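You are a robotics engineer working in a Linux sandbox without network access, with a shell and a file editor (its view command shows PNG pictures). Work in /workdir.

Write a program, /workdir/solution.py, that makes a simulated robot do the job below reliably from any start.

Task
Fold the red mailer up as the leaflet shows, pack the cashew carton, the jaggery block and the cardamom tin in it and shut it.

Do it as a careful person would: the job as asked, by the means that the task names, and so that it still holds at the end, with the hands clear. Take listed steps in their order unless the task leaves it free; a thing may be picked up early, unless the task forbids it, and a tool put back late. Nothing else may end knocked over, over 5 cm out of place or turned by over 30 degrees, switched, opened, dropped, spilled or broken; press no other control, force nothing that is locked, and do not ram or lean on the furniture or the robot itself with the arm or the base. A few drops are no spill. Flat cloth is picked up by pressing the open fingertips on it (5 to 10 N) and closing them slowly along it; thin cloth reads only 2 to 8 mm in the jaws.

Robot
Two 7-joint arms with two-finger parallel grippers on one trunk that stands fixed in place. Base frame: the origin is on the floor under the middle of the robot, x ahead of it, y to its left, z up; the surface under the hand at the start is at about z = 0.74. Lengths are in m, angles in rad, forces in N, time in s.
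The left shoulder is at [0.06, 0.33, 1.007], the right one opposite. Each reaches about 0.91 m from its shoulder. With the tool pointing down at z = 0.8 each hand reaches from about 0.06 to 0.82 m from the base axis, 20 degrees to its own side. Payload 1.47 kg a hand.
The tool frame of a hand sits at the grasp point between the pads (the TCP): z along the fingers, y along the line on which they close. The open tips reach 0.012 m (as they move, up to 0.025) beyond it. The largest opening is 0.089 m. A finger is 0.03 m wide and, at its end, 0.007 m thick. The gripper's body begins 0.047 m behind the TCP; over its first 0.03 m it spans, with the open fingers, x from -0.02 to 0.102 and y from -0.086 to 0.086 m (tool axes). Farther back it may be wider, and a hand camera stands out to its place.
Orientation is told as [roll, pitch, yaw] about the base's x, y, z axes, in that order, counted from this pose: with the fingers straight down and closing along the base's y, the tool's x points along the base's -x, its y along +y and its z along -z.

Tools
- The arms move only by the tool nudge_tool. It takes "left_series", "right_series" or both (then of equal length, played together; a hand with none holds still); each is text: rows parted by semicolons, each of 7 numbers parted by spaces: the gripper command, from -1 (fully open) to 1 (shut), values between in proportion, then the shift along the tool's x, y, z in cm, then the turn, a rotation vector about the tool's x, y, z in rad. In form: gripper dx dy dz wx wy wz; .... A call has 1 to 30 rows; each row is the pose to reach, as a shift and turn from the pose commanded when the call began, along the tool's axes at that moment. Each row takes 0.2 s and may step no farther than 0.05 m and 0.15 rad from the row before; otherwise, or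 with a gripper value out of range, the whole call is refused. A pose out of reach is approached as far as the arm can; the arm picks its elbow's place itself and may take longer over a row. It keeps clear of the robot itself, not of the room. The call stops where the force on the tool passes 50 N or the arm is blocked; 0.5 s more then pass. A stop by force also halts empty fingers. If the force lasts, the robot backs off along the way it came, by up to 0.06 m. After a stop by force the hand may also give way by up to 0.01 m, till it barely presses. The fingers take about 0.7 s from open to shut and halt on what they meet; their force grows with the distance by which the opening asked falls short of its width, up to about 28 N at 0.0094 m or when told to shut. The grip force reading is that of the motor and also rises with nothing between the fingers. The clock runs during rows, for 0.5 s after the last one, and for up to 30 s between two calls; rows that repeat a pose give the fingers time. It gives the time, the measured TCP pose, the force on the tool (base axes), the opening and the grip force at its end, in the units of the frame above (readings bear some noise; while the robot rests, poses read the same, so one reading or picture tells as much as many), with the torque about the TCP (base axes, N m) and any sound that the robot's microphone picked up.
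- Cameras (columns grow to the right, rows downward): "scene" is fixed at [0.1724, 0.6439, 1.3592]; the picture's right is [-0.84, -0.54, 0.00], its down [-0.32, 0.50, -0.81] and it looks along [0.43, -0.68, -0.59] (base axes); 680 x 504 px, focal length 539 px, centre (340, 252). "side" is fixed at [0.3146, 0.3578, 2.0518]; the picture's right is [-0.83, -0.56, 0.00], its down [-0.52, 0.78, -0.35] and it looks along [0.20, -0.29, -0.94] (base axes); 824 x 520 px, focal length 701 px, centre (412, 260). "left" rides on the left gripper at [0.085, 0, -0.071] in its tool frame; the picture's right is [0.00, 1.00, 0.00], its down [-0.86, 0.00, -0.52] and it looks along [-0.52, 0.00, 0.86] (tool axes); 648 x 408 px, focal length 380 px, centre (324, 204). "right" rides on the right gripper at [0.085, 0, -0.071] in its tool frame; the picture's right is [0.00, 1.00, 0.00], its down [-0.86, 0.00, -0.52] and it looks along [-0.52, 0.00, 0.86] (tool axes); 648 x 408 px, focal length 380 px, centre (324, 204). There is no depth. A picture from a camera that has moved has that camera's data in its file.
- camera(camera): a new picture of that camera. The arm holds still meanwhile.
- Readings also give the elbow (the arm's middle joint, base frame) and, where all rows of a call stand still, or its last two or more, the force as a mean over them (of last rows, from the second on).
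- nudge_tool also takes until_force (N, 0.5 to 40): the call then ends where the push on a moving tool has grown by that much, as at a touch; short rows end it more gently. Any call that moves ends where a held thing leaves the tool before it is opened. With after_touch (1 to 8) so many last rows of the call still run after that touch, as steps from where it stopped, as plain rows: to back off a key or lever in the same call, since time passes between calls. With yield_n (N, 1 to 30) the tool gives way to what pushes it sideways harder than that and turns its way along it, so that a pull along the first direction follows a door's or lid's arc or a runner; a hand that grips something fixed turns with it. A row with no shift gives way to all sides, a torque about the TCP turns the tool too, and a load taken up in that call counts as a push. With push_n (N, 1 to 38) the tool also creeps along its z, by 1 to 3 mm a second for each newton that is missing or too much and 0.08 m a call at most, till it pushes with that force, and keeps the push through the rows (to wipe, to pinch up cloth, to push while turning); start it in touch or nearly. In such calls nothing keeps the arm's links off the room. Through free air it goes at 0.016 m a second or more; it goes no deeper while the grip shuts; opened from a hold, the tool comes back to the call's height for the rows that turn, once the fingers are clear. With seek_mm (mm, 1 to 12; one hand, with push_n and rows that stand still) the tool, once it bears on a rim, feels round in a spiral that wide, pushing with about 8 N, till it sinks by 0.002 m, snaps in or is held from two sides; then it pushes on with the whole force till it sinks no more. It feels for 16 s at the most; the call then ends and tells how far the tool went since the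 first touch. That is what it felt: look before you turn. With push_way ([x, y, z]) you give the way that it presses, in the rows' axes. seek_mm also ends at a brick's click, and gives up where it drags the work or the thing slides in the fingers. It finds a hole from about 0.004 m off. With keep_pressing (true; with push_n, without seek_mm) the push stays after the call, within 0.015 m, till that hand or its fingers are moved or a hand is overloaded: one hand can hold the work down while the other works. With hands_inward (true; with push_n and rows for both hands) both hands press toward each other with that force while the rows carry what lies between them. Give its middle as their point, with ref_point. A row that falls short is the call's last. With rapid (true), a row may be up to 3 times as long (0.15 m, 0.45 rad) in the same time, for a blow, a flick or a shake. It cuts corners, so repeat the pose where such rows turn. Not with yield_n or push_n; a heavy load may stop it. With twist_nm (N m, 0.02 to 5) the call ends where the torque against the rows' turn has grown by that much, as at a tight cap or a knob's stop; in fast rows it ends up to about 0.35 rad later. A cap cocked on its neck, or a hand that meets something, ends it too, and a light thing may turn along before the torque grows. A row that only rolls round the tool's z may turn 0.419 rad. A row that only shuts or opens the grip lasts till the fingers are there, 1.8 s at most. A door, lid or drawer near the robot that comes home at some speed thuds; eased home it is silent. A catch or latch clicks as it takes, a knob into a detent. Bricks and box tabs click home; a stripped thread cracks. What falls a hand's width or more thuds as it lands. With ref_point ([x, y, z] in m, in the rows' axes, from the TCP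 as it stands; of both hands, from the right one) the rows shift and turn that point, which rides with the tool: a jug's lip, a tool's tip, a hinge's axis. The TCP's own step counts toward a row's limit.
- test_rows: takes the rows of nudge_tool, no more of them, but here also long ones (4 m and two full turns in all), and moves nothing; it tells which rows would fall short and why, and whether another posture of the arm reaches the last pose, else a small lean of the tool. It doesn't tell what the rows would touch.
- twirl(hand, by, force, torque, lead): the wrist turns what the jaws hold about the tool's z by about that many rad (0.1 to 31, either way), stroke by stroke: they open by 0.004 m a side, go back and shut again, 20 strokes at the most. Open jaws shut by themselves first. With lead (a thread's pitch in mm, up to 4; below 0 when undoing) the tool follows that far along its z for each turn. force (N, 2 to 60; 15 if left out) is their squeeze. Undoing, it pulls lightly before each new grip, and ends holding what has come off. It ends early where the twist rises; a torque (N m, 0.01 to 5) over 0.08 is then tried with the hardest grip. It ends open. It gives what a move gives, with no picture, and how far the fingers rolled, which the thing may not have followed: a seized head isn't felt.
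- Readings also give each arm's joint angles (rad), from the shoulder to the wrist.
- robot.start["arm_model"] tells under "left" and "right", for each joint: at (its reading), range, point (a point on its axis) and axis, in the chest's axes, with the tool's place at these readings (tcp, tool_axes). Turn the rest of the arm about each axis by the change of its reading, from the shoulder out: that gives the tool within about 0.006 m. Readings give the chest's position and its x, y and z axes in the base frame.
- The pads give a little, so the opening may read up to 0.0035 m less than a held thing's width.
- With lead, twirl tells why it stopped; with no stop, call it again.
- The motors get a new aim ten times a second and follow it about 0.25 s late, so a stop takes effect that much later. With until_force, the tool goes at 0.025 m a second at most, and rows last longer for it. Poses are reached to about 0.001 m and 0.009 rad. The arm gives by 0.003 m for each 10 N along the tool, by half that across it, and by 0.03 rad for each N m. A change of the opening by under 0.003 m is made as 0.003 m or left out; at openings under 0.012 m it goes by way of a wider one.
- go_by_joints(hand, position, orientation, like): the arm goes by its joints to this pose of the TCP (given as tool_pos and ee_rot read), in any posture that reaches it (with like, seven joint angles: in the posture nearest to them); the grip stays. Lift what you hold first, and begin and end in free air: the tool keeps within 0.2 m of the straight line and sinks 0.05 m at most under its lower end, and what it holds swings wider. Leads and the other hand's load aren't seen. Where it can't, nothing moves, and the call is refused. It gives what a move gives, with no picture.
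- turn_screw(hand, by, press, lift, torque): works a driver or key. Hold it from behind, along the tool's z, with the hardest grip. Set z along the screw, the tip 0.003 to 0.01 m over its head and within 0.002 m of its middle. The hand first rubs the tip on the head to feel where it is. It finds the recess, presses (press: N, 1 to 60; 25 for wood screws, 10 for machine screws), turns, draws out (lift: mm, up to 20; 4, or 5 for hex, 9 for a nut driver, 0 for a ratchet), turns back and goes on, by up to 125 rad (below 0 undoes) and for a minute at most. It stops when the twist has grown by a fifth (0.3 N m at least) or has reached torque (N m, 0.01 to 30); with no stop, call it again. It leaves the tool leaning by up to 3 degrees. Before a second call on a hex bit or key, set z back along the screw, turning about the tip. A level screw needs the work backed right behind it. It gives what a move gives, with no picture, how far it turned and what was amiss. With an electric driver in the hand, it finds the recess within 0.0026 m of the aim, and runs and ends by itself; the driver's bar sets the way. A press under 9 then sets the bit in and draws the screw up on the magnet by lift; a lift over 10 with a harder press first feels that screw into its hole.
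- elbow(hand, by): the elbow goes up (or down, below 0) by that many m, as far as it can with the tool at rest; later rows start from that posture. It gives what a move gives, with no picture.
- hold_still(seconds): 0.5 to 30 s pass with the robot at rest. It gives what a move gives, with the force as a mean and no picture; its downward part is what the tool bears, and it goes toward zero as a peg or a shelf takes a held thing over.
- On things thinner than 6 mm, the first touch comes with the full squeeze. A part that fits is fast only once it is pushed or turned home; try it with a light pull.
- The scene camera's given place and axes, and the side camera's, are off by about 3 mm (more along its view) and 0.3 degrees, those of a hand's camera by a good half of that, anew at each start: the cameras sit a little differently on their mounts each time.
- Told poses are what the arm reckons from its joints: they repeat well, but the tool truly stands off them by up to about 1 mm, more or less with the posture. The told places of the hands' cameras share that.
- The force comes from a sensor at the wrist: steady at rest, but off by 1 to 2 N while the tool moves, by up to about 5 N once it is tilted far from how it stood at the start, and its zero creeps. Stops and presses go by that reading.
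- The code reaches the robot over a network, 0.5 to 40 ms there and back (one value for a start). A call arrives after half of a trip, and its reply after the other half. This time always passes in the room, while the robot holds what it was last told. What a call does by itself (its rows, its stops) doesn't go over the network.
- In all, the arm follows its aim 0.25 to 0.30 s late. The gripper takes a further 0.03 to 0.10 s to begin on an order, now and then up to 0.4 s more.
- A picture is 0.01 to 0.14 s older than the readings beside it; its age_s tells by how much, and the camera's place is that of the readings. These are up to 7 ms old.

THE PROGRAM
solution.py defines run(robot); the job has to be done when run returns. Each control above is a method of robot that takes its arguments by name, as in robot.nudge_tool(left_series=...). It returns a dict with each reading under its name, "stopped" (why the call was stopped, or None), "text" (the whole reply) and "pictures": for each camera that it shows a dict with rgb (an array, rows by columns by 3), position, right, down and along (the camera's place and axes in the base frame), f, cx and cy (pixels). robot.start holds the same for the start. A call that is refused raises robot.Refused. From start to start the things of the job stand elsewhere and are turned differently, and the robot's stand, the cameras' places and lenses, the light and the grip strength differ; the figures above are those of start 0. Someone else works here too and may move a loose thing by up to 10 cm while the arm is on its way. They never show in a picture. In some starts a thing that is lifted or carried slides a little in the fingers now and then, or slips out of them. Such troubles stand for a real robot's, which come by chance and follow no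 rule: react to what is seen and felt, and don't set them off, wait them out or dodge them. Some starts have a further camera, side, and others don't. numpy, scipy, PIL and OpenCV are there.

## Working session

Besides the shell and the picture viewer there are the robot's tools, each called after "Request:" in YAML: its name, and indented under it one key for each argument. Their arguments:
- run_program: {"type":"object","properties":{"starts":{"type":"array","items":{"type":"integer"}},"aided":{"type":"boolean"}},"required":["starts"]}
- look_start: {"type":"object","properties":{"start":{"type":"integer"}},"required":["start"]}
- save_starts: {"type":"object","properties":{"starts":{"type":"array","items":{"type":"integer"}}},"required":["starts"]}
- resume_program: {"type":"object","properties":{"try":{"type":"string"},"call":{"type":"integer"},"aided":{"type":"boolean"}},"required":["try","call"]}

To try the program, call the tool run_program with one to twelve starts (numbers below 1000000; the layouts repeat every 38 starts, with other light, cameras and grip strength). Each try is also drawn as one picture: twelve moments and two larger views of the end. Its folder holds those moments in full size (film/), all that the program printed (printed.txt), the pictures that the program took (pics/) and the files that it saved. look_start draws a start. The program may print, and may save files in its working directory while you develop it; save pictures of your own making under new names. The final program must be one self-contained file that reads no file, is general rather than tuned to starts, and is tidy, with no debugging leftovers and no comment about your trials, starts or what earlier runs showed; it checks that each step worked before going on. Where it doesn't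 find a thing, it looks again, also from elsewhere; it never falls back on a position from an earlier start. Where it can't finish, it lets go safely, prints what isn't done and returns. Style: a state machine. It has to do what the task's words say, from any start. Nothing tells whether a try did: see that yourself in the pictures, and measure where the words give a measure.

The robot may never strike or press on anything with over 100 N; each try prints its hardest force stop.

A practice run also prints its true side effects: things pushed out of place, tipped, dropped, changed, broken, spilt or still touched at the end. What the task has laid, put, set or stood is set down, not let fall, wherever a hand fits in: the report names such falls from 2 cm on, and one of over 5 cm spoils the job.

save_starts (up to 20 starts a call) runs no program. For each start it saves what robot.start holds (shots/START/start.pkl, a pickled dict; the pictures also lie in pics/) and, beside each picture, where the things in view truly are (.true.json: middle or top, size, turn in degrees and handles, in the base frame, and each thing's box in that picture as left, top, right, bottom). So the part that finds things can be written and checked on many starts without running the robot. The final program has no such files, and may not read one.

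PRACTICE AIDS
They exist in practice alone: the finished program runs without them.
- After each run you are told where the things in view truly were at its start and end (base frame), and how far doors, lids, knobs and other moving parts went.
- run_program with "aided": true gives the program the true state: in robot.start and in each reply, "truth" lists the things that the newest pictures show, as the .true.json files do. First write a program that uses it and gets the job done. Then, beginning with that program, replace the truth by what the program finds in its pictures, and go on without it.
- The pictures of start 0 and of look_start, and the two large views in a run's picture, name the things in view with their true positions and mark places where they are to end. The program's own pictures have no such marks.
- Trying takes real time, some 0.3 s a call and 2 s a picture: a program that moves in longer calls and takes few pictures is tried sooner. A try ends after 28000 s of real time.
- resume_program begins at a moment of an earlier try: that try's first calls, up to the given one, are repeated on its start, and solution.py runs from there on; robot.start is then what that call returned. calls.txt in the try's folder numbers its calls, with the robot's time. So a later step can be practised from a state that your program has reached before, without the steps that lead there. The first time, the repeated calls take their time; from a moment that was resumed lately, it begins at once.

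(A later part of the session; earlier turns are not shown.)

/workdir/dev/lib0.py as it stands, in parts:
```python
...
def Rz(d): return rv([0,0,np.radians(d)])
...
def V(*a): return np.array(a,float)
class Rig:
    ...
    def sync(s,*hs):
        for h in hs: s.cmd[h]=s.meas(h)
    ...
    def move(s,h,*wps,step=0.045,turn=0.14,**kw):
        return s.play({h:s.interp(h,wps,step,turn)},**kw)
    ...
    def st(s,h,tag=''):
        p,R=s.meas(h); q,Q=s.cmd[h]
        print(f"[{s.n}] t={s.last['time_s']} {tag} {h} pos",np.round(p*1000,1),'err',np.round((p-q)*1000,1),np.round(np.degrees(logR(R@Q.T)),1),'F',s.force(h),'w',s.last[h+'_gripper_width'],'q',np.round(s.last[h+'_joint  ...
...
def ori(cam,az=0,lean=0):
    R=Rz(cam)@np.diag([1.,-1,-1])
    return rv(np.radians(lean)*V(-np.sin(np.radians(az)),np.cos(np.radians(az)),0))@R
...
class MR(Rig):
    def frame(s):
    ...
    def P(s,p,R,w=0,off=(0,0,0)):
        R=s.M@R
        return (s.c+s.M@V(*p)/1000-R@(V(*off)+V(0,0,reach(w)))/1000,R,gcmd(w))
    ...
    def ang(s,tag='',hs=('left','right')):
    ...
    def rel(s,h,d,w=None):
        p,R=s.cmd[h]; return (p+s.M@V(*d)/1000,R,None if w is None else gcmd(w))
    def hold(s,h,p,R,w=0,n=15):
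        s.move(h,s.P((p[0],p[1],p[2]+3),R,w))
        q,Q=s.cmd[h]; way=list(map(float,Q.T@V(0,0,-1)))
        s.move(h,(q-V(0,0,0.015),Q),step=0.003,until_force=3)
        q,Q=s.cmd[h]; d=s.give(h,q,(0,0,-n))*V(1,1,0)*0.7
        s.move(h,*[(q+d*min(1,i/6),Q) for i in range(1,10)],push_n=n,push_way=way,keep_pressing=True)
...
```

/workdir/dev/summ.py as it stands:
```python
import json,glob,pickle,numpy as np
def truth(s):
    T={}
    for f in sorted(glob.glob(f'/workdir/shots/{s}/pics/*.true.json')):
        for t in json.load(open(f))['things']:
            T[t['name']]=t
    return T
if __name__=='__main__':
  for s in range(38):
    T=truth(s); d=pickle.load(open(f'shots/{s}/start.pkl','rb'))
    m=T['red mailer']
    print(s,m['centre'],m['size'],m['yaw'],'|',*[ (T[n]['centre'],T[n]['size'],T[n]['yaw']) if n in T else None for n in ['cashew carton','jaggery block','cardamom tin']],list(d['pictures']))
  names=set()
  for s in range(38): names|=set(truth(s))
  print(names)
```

```bash
cd /workdir && ls -la . dev runs && cat dev/lib0.py
```

```text
.:
total 40
drwxr-xr-x  7 agent agent 4096 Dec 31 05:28 .
drwxr-xr-x 22 root  root  4096 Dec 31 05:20 ..
drwxr-xr-x  2 agent agent 4096 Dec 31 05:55 dev
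drwxr-xr-x  2 agent agent 4096 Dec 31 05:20 pics
drwxr-xr-x 11 agent agent 4096 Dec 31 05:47 runs
drwxr-xr-x 40 agent agent 4096 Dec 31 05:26 shots
-rw-r--r--  1 agent agent 8509 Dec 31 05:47 solution.py
drwxr-xr-x  3 agent agent 4096 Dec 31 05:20 start0

dev:
total 812
drwxr-xr-x 2 agent agent   4096 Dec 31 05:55 .
drwxr-xr-x 7 agent agent   4096 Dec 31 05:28 ..
-rw-r--r-- 1 agent agent   1720 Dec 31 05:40 am.pkl
-rw-r--r-- 1 agent agent 759623 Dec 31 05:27 blank.png
-rw-r--r-- 1 agent agent   1285 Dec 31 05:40 comp.py
-rw-r--r-- 1 agent agent   1598 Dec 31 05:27 e1.py
-rw-r--r-- 1 agent agent   1228 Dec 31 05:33 e2.py
-rw-r--r-- 1 agent agent   2138 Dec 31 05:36 e3.py
-rw-r--r-- 1 agent agent   1443 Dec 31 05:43 e4.py
-rw-r--r-- 1 agent agent   1523 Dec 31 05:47 e5.py
-rw-r--r-- 1 agent agent   1075 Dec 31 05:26 geo.py
-rw-r--r-- 1 agent agent   2168 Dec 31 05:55 ik.py
-rw-r--r-- 1 agent agent   6986 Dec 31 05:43 lib0.py
-rw-r--r-- 1 agent agent    797 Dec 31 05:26 mont.py
-rw-r--r-- 1 agent agent   2475 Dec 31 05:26 rect.py
-rw-r--r-- 1 agent agent    616 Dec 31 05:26 summ.py
-rw-r--r-- 1 agent agent    652 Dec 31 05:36 top.py

runs:
total 44
drwxr-xr-x 11 agent agent 4096 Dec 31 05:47 .
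drwxr-xr-x  7 agent agent 4096 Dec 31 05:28 ..
drwxr-xr-x  4 agent agent 4096 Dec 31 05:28 003_start0
drwxr-xr-x  4 agent agent 4096 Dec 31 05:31 004_start36
drwxr-xr-x  4 agent agent 4096 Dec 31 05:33 005_start36
drwxr-xr-x  4 agent agent 4096 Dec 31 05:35 006_start36
drwxr-xr-x  4 agent agent 4096 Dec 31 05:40 007_start36
drwxr-xr-x  4 agent agent 4096 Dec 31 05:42 008_start36
drwxr-xr-x  4 agent agent 4096 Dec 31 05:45 009_start36
drwxr-xr-x  4 agent agent 4096 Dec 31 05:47 010_start36
drwxr-xr-x  4 agent agent 4096 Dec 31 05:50 011_start36
import numpy as np, cv2, pickle
from scipy.spatial.transform import Rotation as Rot
np.set_printoptions(precision=3,suppress=True,linewidth=200)
DOWN=np.diag([-1.,1.,-1.])
def rv(v): return Rot.from_rotvec(np.asarray(v,float)).as_matrix()
def Rx(d): return rv([np.radians(d),0,0])
def Ry(d): return rv([0,np.radians(d),0])
def Rz(d): return rv([0,0,np.radians(d)])
def logR(R): return Rot.from_matrix(R).as_rotvec()
def V(*a): return np.array(a,float)
class Rig:
    def __init__(s,robot):
        s.r=robot; s.last=robot.start; s.cmd={}; s.grip={}; s.T={}
        for h in ('left','right'):
            s.cmd[h]=s.meas(h); s.grip[h]=float(np.clip(1-2*s.last[h+'_gripper_width']/0.0887,-1,1))
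            if s.grip[h]>0.9: s.grip[h]=1
        s.note(s.last); s.n=0
    def note(s,rep):
        t=rep.get('truth')
        if t:
            for x in (t['things'] if isinstance(t,dict) else t): s.T[x['name']]=dict(x,t=rep.get('time_s') or s.last['time_s'])
    def meas(s,h):
        return np.array(s.last[h+'_tool_pos']),Rot.from_euler('xyz',s.last[h+'_ee_rot']).as_matrix()@DOWN
    def sync(s,*hs):
        for h in hs: s.cmd[h]=s.meas(h)
    def force(s,h): return np.array(s.last[h+'_wrist_force'])
    def interp(s,h,wps,step=0.045,turn=0.14):
        p,R=s.cmd[h]; g=s.grip[h]; rows=[]
        for w in wps:
            p1,R1=w[0],w[1]; g1=w[2] if len(w)>2 and w[2] is not None else g
            d=logR(R.T@R1); n=max(1,int(np.ceil(max(np.linalg.norm(p1-p)/step,np.linalg.norm(d)/turn))))
            for i in range(1,n+1): rows.append((p+(p1-p)*i/n,R@rv(d*i/n),g1))
            p,R,g=p1,R1,g1
        return rows
    def text(s,h,rows):
        p,R=s.cmd[h]
        return '; '.join(' '.join('%.4f'%x for x in [g,*(R.T@(q-p)*100),*logR(R.T@Q)]) for q,Q,g in rows)
    def play(s,rows,**kw):
        n=max(len(r) for r in rows.values())
        rows={h:r+[r[-1]]*(n-len(r)) for h,r in rows.items()}
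        i=0
        while i<n:
            j=min(n,i+30)
            for h in rows:
                for k in range(i,j):
                    if np.linalg.norm(logR(s.cmd[h][1].T@rows[h][k][1]))>2.8: j=k; break
            a={h+'_series':s.text(h,r[i:j]) for h,r in rows.items()}
            s.last=s.r.nudge_tool(**a,**kw); s.note(s.last); s.n+=1
            for h,r in rows.items():
                s.cmd[h]=r[j-1][:2]; s.grip[h]=r[j-1][2]
            extra=[l for l in s.last['text'].split('\n') if not l.startswith(('left','right','time_s','chest','stops so far'))]
            if extra and 'as much as was asked' not in extra[0]: print('   !!',[e[:200] for e in extra])
            if s.last['stopped'] or 'push_n' in kw:
                s.sync(*rows); 
                if s.last['stopped']: return False
            i=j
        return True
    def move(s,h,*wps,step=0.045,turn=0.14,**kw):
        return s.play({h:s.interp(h,wps,step,turn)},**kw)
    def both(s,l,r,step=0.045,turn=0.14,**kw):
        return s.play({'left':s.interp('left',l,step,turn),'right':s.interp('right',r,step,turn)},**kw)
    def joints(s,h,p,R,like=None):
        kw={'like':list(map(float,like))} if like is not None else {}
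        s.last=s.r.go_by_joints(hand=h,position=list(map(float,p)),orientation=list(map(float,Rot.from_matrix(R@DOWN).as_euler('xyz'))),**kw); s.sync(h); s.n+=1
    def pic(s,c):
        rep=s.r.camera(camera=c); s.note(rep); s.n+=1; return rep['pictures'][c]
    def st(s,h,tag=''):
        p,R=s.meas(h); q,Q=s.cmd[h]
        print(f"[{s.n}] t={s.last['time_s']} {tag} {h} pos",np.round(p*1000,1),'err',np.round((p-q)*1000,1),np.round(np.degrees(logR(R@Q.T)),1),'F',s.force(h),'w',s.last[h+'_gripper_width'],'q',np.round(s.last[h+'_joint angles'],2))
TABLE=0.74
def ori(cam,az=0,lean=0):
    R=Rz(cam)@np.diag([1.,-1,-1])
    return rv(np.radians(lean)*V(-np.sin(np.radians(az)),np.cos(np.radians(az)),0))@R
def gcmd(w): return 1-2*w/89.0
def reach(w): return np.interp(w,[0,11,22,33,45,56,67,78,89],[24.5,24.9,24.9,24.4,23.5,21.8,19.4,16.3,12.3])
SH={'front wall':'F','back wall':'B','left front ear':'lfe','right front ear':'rfe','left back ear':'lbe','right back ear':'rbe','left outer wall':'lO','left wall top':'lT','left inner wall':'lI','right outer wall':'rO','right wall top':'rT','right inner wall':'rI','lid':'L','left lid wing':'lW','right lid wing':'rW','tuck flap':'K'}
class MR(Rig):
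    def frame(s):
        T=s.T; now=s.last['time_s']
        L={'red mailer right outer wall':(93.3,0),'red mailer left outer wall':(-93.3,0),'red mailer front wall':(0,-59),'red mailer back wall':(0,59),'red mailer':(0,0)}
        ns=[n for n in L if n in T and T[n]['t']>=now-0.3]
        if len(ns)<3:
            s.pic('scene'); s.pic('side'); ns=[n for n in L if n in T and T[n]['t']>=now-0.3]
        if len(ns)<3:
            s.c=V(*T['red mailer']['centre'][:2],TABLE); s.yaw=T['red mailer']['yaw']
        else:
            A=np.array([L[n] for n in ns])/1000; B=np.array([T[n].get('pivot',T[n]['centre'])[:2] for n in ns])
            A0=A-A.mean(0);B0=B-B.mean(0)
            s.yaw=np.degrees(np.arctan2((A0[:,0]*B0[:,1]-A0[:,1]*B0[:,0]).sum(),(A0*B0).sum()))
            s.c=V(*(B.mean(0)-Rz(s.yaw)[:2,:2]@A.mean(0)),TABLE)
        s.M=Rz(s.yaw); print('frame',np.round(s.c*1000,1),round(s.yaw,1),len(ns))
    def P(s,p,R,w=0,off=(0,0,0)):
        R=s.M@R
        return (s.c+s.M@V(*p)/1000-R@(V(*off)+V(0,0,reach(w)))/1000,R,gcmd(w))
    def tip(s,h):
        p,R=s.meas(h); return s.M.T@(p+R[:,2]*reach(s.last[h+'_gripper_width']*1000)/1000-s.c)*1000
    def ang(s,tag='',hs=('left','right')):
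        now=s.last['time_s']; o=f'[{s.n}] {tag} '
        for h in hs: o+=f"{h[0]}{np.round(s.tip(h),1)} F{np.round(s.M.T@s.force(h),1)} "
        m=s.T['red mailer']
        if m['t']>=now-0.3: o+=f"m{np.round(s.M.T@(V(*m['centre'])-s.c)*1000).astype(int)} y{m['yaw']-s.yaw:.0f} t{m['tilt']} "
        for n,k in SH.items():
            t=s.T.get('red mailer '+n)
            if t and t['t']>=now-0.3 and abs(t['now'])>0.5: o+=f"{k}={t['now']:.0f} "
        print(' '.join(o.split()).replace('[ ','['))
    def rel(s,h,d,w=None):
        p,R=s.cmd[h]; return (p+s.M@V(*d)/1000,R,None if w is None else gcmd(w))
    def hold(s,h,p,R,w=0,n=15):
        s.move(h,s.P((p[0],p[1],p[2]+3),R,w))
        q,Q=s.cmd[h]; way=list(map(float,Q.T@V(0,0,-1)))
        s.move(h,(q-V(0,0,0.015),Q),step=0.003,until_force=3)
        q,Q=s.cmd[h]; d=s.give(h,q,(0,0,-n))*V(1,1,0)*0.7
        s.move(h,*[(q+d*min(1,i/6),Q) for i in range(1,10)],push_n=n,push_way=way,keep_pressing=True)
    def give(s,h,p,F):
        # offset of the command that makes the tool push with F (mailer axes)
        r=p-V(0.06,0.33 if h=='left' else -0.33,0); r[2]=0; r/=np.linalg.norm(r); B=np.array([r,np.cross([0,0,1],r),[0,0,1]])
        return B.T@np.array([[0.66,0,0.24],[0,0.62,0],[0.24,0,0.43]])@B@s.M@V(*F)/1000
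    def PF(s,h,p,R,F,w=0,off=(0,0,0)):
        q,Q,g=s.P(p,R,w,off); return (q+s.give(h,q,F),Q,g)
    def A(s,k): return s.T['red mailer '+[n for n in SH if SH[n]==k][0]]['now']
```

```bash
cd /workdir && cat dev/e5.py; cat dev/e4.py; cat dev/ik.py; cat dev/rect.py
```

```text
def run(robot):
    g=MR(robot); g.pic('scene'); g.frame()
    RL=ori(180,135,12); RR=ori(0); z=1.0
    g.move('right',g.P((30,-138,z),RR)); g.sync('right'); g.ang('down')
    g.move('right',g.P((30,-130,z),RR),step=0.004)
    way=list(map(float,RR.T@V(0,1,0)))
    a0=5
    for a1 in (15,25,35,45,55):
        q,Q=g.cmd['right']
        g.move('right',*[(q+g.M@V(0,68*(np.cos(np.radians(a0))-np.cos(t)),68*(np.sin(t)-np.sin(np.radians(a0))))/1000,Q) for t in np.radians(np.linspace(a0,a1,6))],push_n=7,push_way=way,keep_pressing=True); g.ang('lift'); a0=a1
    g.move('right',g.rel('right',(0,-40,0))); g.sync('right'); g.ang('released')
    if g.A('F')<10: return
    RL=ori(180,180,20)
    g.sync('left'); g.move('left',g.rel('left',(0,0,20))); g.st('left'); g.sync('left'); g.move('left',g.P((-65,40,15),RL)); g.frame(); g.hold('left',(-65,40,8),RL,n=25); g.pic('scene')
    R2=ori(0,-90,35)
    g.move('right',g.P((55,-145,5),R2))
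    def on(a,r,R): return g.P((55,-59-r*np.cos(np.radians(a))-1.4*np.sin(np.radians(a)),1.4+r*np.sin(np.radians(a))-1.4*np.cos(np.radians(a))),R,off=(0,-6,0))
    g.move('right',g.P((55,-125,5),R2)); g.ang('under')
    prev=15
    for top in (70,90,105,120,135,150):
        g.move('right',*[on(a,58,R2) for a in np.linspace(prev,top,8)]); g.ang(f'fold {top}',('right',))
        prev=max(15,top-60)
        g.move('right',*[on(a,58,R2) for a in np.linspace(top,prev,4)]); g.ang(f'back',('right',))
    g.last=robot.hold_still(seconds=10); g.note(g.last); g.ang('later'); g.pic('scene')
def run(robot):
    g=MR(robot); g.frame()
    RL=ori(180,180,20); RR=ori(0)
    g.joints('left',*g.P((-70,0,120),RL)[:2]); g.joints('right',*g.P((60,-140,120),RR)[:2])
    g.both([g.P((-55,20,10),RL,0)],[g.P((55,-142,6),RR)])
    g.hold('left',(-55,20,8),RL,n=30); g.ang('hold'); g.pic('scene')
    for name,R,w,off in (('pad',ori(0,-90,3),80,(0,40,0)),('back',ori(0),0,(0,-6.5,0)),('side',ori(-45+0),0,(0,0,0)))[:2]:
        g.move('right',g.P((55,-133,6),R,w,off),g.P((55,-133,4),R,w,off),g.P((55,-133,4),R,w,off),g.P((55,-133,4),R,w,off))
        g.move('right',g.P((55,-133,-3),R,w,off),step=0.001,until_force=2)
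        def c(): return g.tip('right')+g.M.T@g.meas('right')[1]@V(*off)
        z=c()[2]; print(name,'table',z)
        for N,n in ((4,1),(8,1),(8,6)):
            y0=(g.M.T@(V(*g.T['red mailer']['centre'])-g.c))[1]*1000
            g.move('right',g.P((55,y0-131,z+3),R,w,off),g.P((55,y0-131,z-0.3),R,w,off),g.PF('right',(55,y0-127,z),R,(0,N,-2),w,off),step=0.005); g.ang(f'edge N={N} c={np.round(c(),1)}')
            a0=0
            for a in (4,8,12):
                g.move('right',*[g.PF('right',(55,y0-59-68*np.cos(t),z+68*np.sin(t)),R,(0,N,1.0-N*t),w,off) for t in np.radians(np.linspace(a0,a,n+1)[1:])]); a0=a
                g.ang(f'  a={a} A={g.A("F")} slip={c()[2]-z-68*np.sin(np.radians(g.A("F"))):.2f}',('right',))
                if g.A('F')<0.5: break
            g.move('right',g.P((55,y0-133,z+12),R,w,off))
import sys; sys.path.insert(0,'/workdir/dev')
from lib0 import *
am=pickle.load(open('/workdir/dev/am.pkl','rb'))
def fk(m,q):
    R=np.eye(3); t=np.zeros(3); ax=[];pt=[]
    for i in range(7):
        a=np.array(m['axis'][i]); a=a/np.linalg.norm(a); p=np.array(m['point'][i])
        ax.append(R@a); pt.append(R@p+t)
        Ri=rv(a*(q[i]-m['at'][i])); t=t+R@(p-Ri@p); R=R@Ri
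    tcp=R@np.array(m['tcp'])+t
    J=np.array([np.r_[np.cross(a,tcp-p),a] for a,p in zip(ax,pt)]).T
    return tcp+V(0,0,1.007),R@np.array(m['tool_axes']).T,J,np.array(pt)+V(0,0,1.007)
def swivel(pt,side):
    s,e,w=pt[0],pt[3],pt[4]; a=(w-s)/np.linalg.norm(w-s); up=V(0,0,1)-a*a[2]; up/=np.linalg.norm(up); out=np.cross(a,up)*side
    return np.arctan2((e-s)@out,(e-s)@up)
def ik(h,p,R,sw,q0):
    m=am[h]; q=np.array(q0,float); side=1 if h=='right' else -1
    for i in range(80):
        P,Q,J,pt=fk(m,q); s0=swivel(pt,side)
        g=[(swivel(fk(m,q+1e-4*np.eye(7)[k])[3],side)-s0)/1e-4 if k<4 else 0 for k in range(7)]
        e=np.r_[p-P,0.3*logR(R@Q.T),0.1*(np.radians(sw)-s0)]; A=np.vstack([J[:3],0.3*J[3:],0.1*np.array(g)])
        dq=A.T@np.linalg.solve(A@A.T+1e-4*np.eye(7),e); q+=dq*min(1,0.3/np.abs(dq).max())
        if np.linalg.norm(e)<1e-4: break
    return q,np.linalg.norm(e)
if __name__=='__main__':
  M=Rz(-90)
  for c in (V(0.42,0.05,.74),V(0.505,0.25,.74)):
    print(c)
    for h,p,o in [('left',(-30,-135,0),(180,0,0)),('left',(0,310,0),(180,-90,18)),('left',(0,320,0),(-90,-90,18)),('left',(-250,0,0),(180,0,0)),('left',(-250,0,0),(-90,0,0)),('left',(-90,-10,30),(-90,-90,10)),('left',(-130,70,30),(180,180,42)),('left',(-50,40,20),(180,-130,28)),('left',(-50,-40,20),(180,130,28)),
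       ('right',(0,35,0),(0,-10,25)),('right',(250,0,0),(0,0,0)),('right',(250,0,0),(-90,0,0)),('right',(90,-10,30),(-90,-90,10)),('right',(130,70,30),(0,0,42)),('right',(50,40,20),(0,-50,28)),('right',(50,-40,20),(0,40,30))]:
        R=M@ori(*o); P=c+M@V(*p)/1000-R[:,2]*0.0245; s=''
        for sw in (10,40):
            q,e=ik(h,P,R,sw,[-0.6,0.5,1.0,1.8,-0.3,1.0,0]); q[6]=(q[6]+np.pi)%(2*np.pi)-np.pi; s+=f' {np.round(q,1)} {e:.3f}'
        print(h[0],p,o,' '.join(s.split()))
import sys; sys.path.insert(0,'dev')
from summ import *
import cv2
def pose(T):
    m=T['red mailer']; c=np.array(m['centre']); a=np.radians(m['yaw'])
    L={'red mailer right inner wall':(201.5,0),'red mailer left inner wall':(-201.5,0),'red mailer right outer wall':(127.5,0),'red mailer left outer wall':(-127.5,0),'red mailer front wall':(0,-93),'red mailer back wall':(0,93),'red mailer':(0,0),
    'red mailer left front ear':(-116.2,-91.6),'red mailer right front ear':(116.2,-91.6),'red mailer left back ear':(-116.2,91.6),'red mailer right back ear':(116.2,91.6)}
    A=np.array([L[n] for n in L if n in T])/1000; B=np.array([T[n]['centre'][:2] for n in L if n in T])
    A0=A-A.mean(0);B0=B-B.mean(0)
    a=np.arctan2((A0[:,0]*B0[:,1]-A0[:,1]*B0[:,0]).sum(),(A0*B0).sum())
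    R=np.array([[np.cos(a),-np.sin(a)],[np.sin(a),np.cos(a)]])
    return B.mean(0)-R@A.mean(0),a
def proj(p,P):
    d=P-np.array(p['position'])
    z=d@np.array(p['along'])
    return np.stack([p['cx']+p['f']*(d@np.array(p['right']))/z,p['cy']+p['f']*(d@np.array(p['down']))/z],-1)
def rect(p,c,a,xs,ys,z):
    X,Y=np.meshgrid(xs,ys)
    P=np.stack([c[0]+np.cos(a)*X-np.sin(a)*Y,c[1]+np.sin(a)*X+np.cos(a)*Y,0*X+z],-1)
    uv=(proj(p,P)-0.5).astype(np.float32)
    im=cv2.remap(p['rgb'],uv[...,0],uv[...,1],cv2.INTER_CUBIC)
    ok=(uv[...,0]>0)&(uv[...,1]>0)&(uv[...,0]<p['rgb'].shape[1]-1)&(uv[...,1]<p['rgb'].shape[0]-1)
    return im,ok
if __name__=='__main__':
    xs=np.arange(-260,260,0.5)/1000; ys=np.arange(330,-150,-0.5)/1000
    ims=[]
    for s in range(38):
        T=truth(s); d=pickle.load(open(f'shots/{s}/start.pkl','rb')); c,a=pose(T)
        for k in ['scene','side','left']:
            im,ok=rect(d['pictures'][k],c,a,xs,ys,0.7425)
            if k=='left' or (k=='scene' and s<20):
                im=im.astype(np.float16); im[~ok]=np.nan; ims.append(im)
    ims=np.array(ims)
    med=np.vstack([np.nanmedian(ims[:,i:i+60].astype(np.float32),0) for i in range(0,ims.shape[1],60)])
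    med=np.nan_to_num(med).astype(np.uint8)[...,::-1].copy()
    cv2.imwrite('dev/blank.png',med)
    for x in range(-250,260,50): cv2.putText(med,str(x),(int((x+260)*2)-10,12),0,0.4,(0,255,255)); cv2.line(med,(int((x+260)*2),15),(int((x+260)*2),25),(0,255,255))
    for y in range(-150,330,50): cv2.putText(med,str(y),(0,int((330-y)*2)),0,0.4,(0,255,255)); cv2.line(med,(30,int((330-y)*2)),(40,int((330-y)*2)),(0,255,255))
    cv2.imwrite('/tmp/a.png',cv2.resize(med,None,fx=1.5,fy=1.5))
```

View /workdir/dev/blank.png

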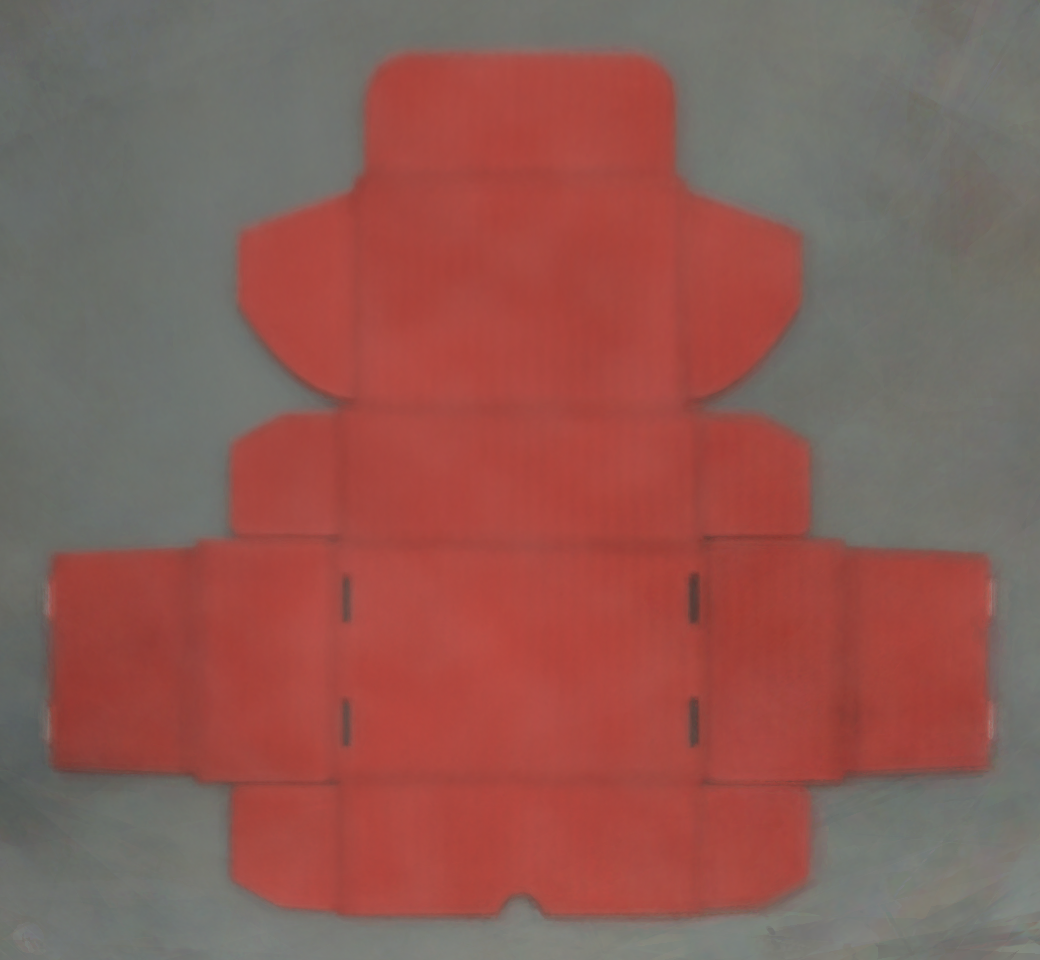

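View /workdir/start0/pics/000_scene.png

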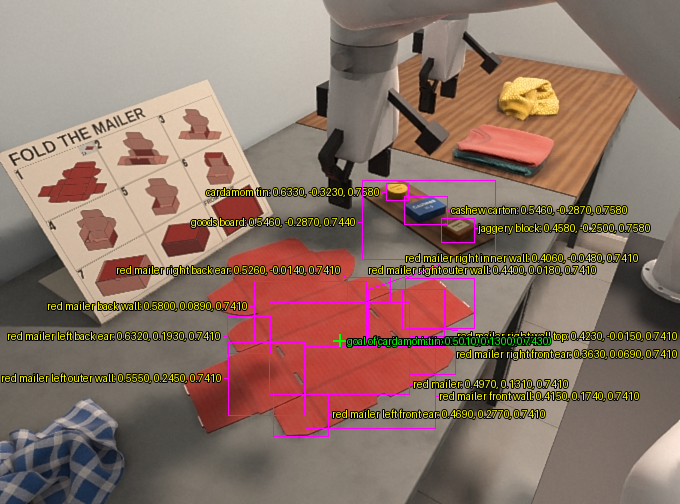

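```bash
cd /workdir && ls runs/011_start36 runs/011_start36/* | head -50; cat runs/011_start36/calls.txt | cut -c1-150 | head -40; cat runs/011_start36/printed.txt | head -50; ls runs/003_start0/pics
```

```text
runs/011_start36/calls.txt
runs/011_start36/film.png
runs/011_start36/printed.txt
runs/011_start36/solution.py

runs/011_start36:
calls.txt
film
film.png
pics
printed.txt
solution.py

runs/011_start36/film:
00_0s.png
01_5s.png
02_18s.png
03_24s.png
04_31s.png
05_37s.png
06_45s.png
07_50s.png
08_62s.png
09_68s.png
10_81s.png
11_81s.png

runs/011_start36/pics:
017_scene.json
017_scene.png
034_scene.json
034_scene.png
055_scene.json
055_scene.png
1 5.3 s go_by_joints
2 10.8 s go_by_joints
3 12.9 s nudge_tool
4 14.4 s nudge_tool
5 15.7 s nudge_tool
6 18.0 s nudge_tool
7 18.0 s camera
8 19.7 s nudge_tool
9 20.9 s nudge_tool
10 24.4 s nudge_tool
11 25.9 s nudge_tool
12 25.9 s camera
13 27.0 s nudge_tool
14 28.0 s nudge_tool
15 29.7 s nudge_tool
16 31.4 s nudge_tool
17 33.2 s nudge_tool
18 34.9 s nudge_tool
19 36.7 s nudge_tool
20 37.5 s nudge_tool
21 38.3 s nudge_tool
22 40.0 s nudge_tool
23 41.5 s nudge_tool
24 42.5 s nudge_tool
25 44.9 s nudge_tool
26 44.9 s camera
27 47.1 s nudge_tool
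28 47.8 s nudge_tool
29 49.9 s nudge_tool
30 51.3 s nudge_tool
31 53.4 s nudge_tool
32 54.9 s nudge_tool
33 57.0 s nudge_tool
34 58.5 s nudge_tool
35 60.7 s nudge_tool
36 62.2 s nudge_tool
37 64.3 s nudge_tool
38 65.8 s nudge_tool
39 67.9 s nudge_tool
40 70.0 s nudge_tool
frame [502.  130.4 740. ] -90.6 5
[2] down l[20.2 34.7 4.4] F[-0.9 -7.2 34.6] r[29.7 -137.7 1. ] F[0.4 1. 0.6] m[0 0 1] y-0 t0 F=4
[4] lift l[20.2 34.8 4.4] F[-0.9 -6.9 34.2] r[29.8 -131.5 10.5] F[1.4 -4.9 0.4] m[0 0 1] y-0 t0 F=12
[5] lift l[20.2 34.9 4.4] F[-0.9 -6.7 34.1] r[29.8 -128.2 21.2] F[1.4 -5.1 -1. ] m[0 0 1] y-0 t0 F=21
[6] lift l[20.2 34.9 4.4] F[-0.8 -6.4 34. ] r[29.8 -122.9 31.4] F[1. -7. 0.3] m[0 1 1] y-0 t0 F=31
[7] lift l[20.2 35. 4.4] F[-0.7 -6.5 34. ] r[29.6 -115.6 41.7] F[1.3 -5.1 0.7] m[0 1 1] y-0 t0 F=42
[8] lift l[20.2 35. 4.4] F[-0.9 -6.4 34. ] r[29.9 -106.4 50.1] F[1.4 -4.2 0.4] m[0 1 1] y-0 t0 F=52
[9] released l[20.2 35. 4.4] F[-0.8 -6.5 33.9] r[30.1 -143.6 50.8] F[0.1 0.3 0. ] m[0 1 1] y-0 t0 F=22
[10] t=38.3  left pos [535.6 116.3 769.9] err [ -4.5   2.9 -18.5] [-0.1  0.6 -0.1] F [ 1.1 -0.3  2.6] w 0.0 q [ 0.57  0.53 -0.23  1.93  0.42  0.82  1.62]
frame [500.2 132.4 740. ] -90.8 5
[17] under l[-64.8 38.7 7.3] F[-0.5 -5.8 26.2] r[54.5 -124.8 4.9] F[0.4 0.7 0.2] m[0 1 1] y-0 t0 F=22
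[18] fold 70 r[56. -84.5 51.5] F[2. -1.6 -2. ] m[2 5 2] y3 t1 F=68 lbe=1 lO=1 lW=1
[19] back r[54.7 -120.3 12.3] F[0.5 -1.1 2.1] m[2 5 1] y3 t0 F=19 lbe=1 lO=1 lW=1
[20] fold 90 r[54. -65.8 57.1] F[-0.3 -2.8 1.2] m[2 5 1] y3 t0 F=82 lbe=1 lO=1 lW=1
[21] back r[55.3 -114.4 25.6] F[-0. 0.4 -0.2] m[2 6 1] y3 t0 F=39 lbe=1 lO=1 lW=1
[22] fold 105 r[53.8 -49.8 56.7] F[-0.7 -1.7 3.3] m[2 6 1] y3 t0 F=97 lbe=1 lO=1 lW=1
[23] back r[55.8 -104.8 37.8] F[0.2 0.6 0.3] m[2 6 1] y3 t0 F=47 lbe=1 lO=1 lW=1
[24] fold 120 r[54.3 -35.9 50. ] F[-0.1 -1.7 2.6] m[2 6 1] y3 t0 F=112 lbe=1 lO=1 lW=1
[25] back r[55.1 -93. 47.8] F[0.5 0.8 0.2] m[2 6 1] y3 t0 F=55 lbe=1 lO=1 lW=1
[26] fold 135 r[54.4 -23.6 40.5] F[-0.3 -0.5 3.2] m[2 6 1] y3 t0 F=129 lbe=1 lW=1
[27] back r[55.4 -79.4 53.8] F[1.1 0.3 0.1] m[2 6 1] y3 t0 F=69 lbe=1 lW=1
[28] fold 150 r[54. -15.5 32.4] F[2.7 -6.5 10.5] m[2 6 1] y3 t0 F=141 lfe=-11 rfe=-11 lbe=1 lW=1
[29] back r[54.6 -65.3 55.6] F[0.8 -0.5 0.2] m[2 6 1] y3 t0 F=84 lfe=-1 rfe=-1 lbe=1 lW=1
[29] later l[-64. 40. 7.5] F[0.6 -2.7 24. ] r[54.5 -65.3 55.6] F[-0. 0.3 0.1] m[2 6 1] y3 t0 F=84 lfe=-1 rfe=-1 lbe=1 lW=1
000_left.json
000_left.png
000_right.json
000_right.png
000_scene.json
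000_scene.png
000_side.json
000_side.png
002_left.json
002_left.png
025_left.json
025_left.png
026_scene.json
026_scene.png
028_left.json
028_left.png
032_left.json
032_left.png
034_left.json
034_left.png
036_left.json
036_left.png
039_left.json
039_left.png
041_left.json
041_left.png
```

```bash
cd /workdir && python3 - <<'E'
import sys; sys.path.insert(0,'dev')
from summ import truth
for s in range(38):
    T=truth(s); m=T['red mailer']; b=T.get('goods board')
    print(s,m['centre'][:2],m['yaw'],'|',b and (b['centre'][:2],b.get('yaw')))
E
cat > dev/e6.py <<'E'
def run(robot):
    g=MR(robot); g.frame()
    d=-90-g.yaw
    R=ori(-90+max(0,d))
    g.move('left',g.P((0,0,80),R,89)); g.sync('left')
    g.move('left',g.P((0,0,8),R,89))
    g.move('left',g.rel('left',(0,0,-12)),step=0.003,until_force=3); g.ang('touch',('left',))
    q,Q=g.cmd['left']; tgt=V(0.46,0.17,q[2])
    n=16
    g.move('left',(q,Q),(q,Q),(q,Q),*[(q+(tgt-q)*i/n,Rz(d*i/n)@Q) for i in range(1,n+1)],push_n=8); g.ang(f'turned by {d}',('left',)); g.st('left')
    g.move('left',g.rel('left',(0,0,30))); g.sync('left'); g.frame()
    g.hold('left',(0,0,6),g.M.T@Rz(d)@Q,w=89,n=30); g.ang('hold',('left',)); g.st('left'); print(g.last['left_torque'])
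    g.move('left',g.rel('left',(0,0,100))); g.sync('left'); g.frame()
E
cat dev/lib0.py dev/e6.py > solution.py
```

```text
0 [0.497, 0.131] -117.0 | ([0.546, -0.287], -113.0)
1 [0.549, 0.246] -88.0 | ([0.618, -0.102], -102.0)
2 [0.579, 0.258] -121.0 | None
3 [0.572, 0.297] -81.0 | ([0.644, -0.183], -148.0)
4 [0.604, 0.241] -49.0 | ([0.692, -0.076], 76.0)
5 [0.49, 0.022] -107.0 | ([0.565, -0.359], 47.0)
6 [0.449, 0.205] -86.0 | ([0.645, -0.242], 169.0)
7 [0.459, 0.155] -101.0 | ([0.502, -0.255], 70.0)
8 [0.537, 0.168] -70.0 | ([0.575, -0.195], -125.0)
9 [0.394, 0.206] -105.0 | ([0.575, -0.175], -93.0)
10 [0.433, 0.117] -126.0 | None
11 [0.511, 0.171] -104.0 | ([0.538, -0.137], -66.0)
12 [0.521, 0.172] -111.0 | ([0.573, -0.214], 71.0)
13 [0.579, 0.25] -35.0 | ([0.618, -0.158], -77.0)
14 [0.511, 0.086] -98.0 | ([0.608, -0.342], -78.0)
15 [0.525, 0.183] -116.0 | ([0.679, -0.184], 137.0)
16 [0.552, 0.215] -97.0 | None
17 [0.52, 0.193] -111.0 | None
18 [0.506, 0.081] -89.0 | None
19 [0.563, 0.185] -89.0 | None
20 [0.564, 0.195] -111.0 | None
21 [0.498, 0.155] -61.0 | None
22 [0.461, 0.23] -60.0 | None
23 [0.5, 0.143] -86.0 | ([0.589, -0.324], 92.0)
24 [0.433, 0.244] -116.0 | ([0.565, -0.194], 68.0)
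25 [0.456, 0.084] -87.0 | ([0.602, -0.29], 123.0)
26 [0.506, 0.094] -58.0 | ([0.5, -0.273], -110.0)
27 [0.513, 0.068] -95.0 | None
28 [0.506, 0.232] -78.0 | ([0.567, -0.205], 129.0)
29 [0.503, 0.101] -62.0 | None
30 [0.429, 0.22] -97.0 | ([0.483, -0.176], -145.0)
31 [0.53, 0.184] -72.0 | ([0.607, -0.235], 110.0)
32 [0.563, 0.244] -77.0 | None
33 [0.453, 0.125] -85.0 | None
34 [0.477, 0.179] -17.0 | ([0.581, -0.226], 171.0)
35 [0.416, 0.125] -92.0 | None
36 [0.502, 0.13] -91.0 | ([0.606, -0.249], 32.0)
37 [0.522, 0.178] -98.0 | ([0.568, -0.247], 72.0)
```

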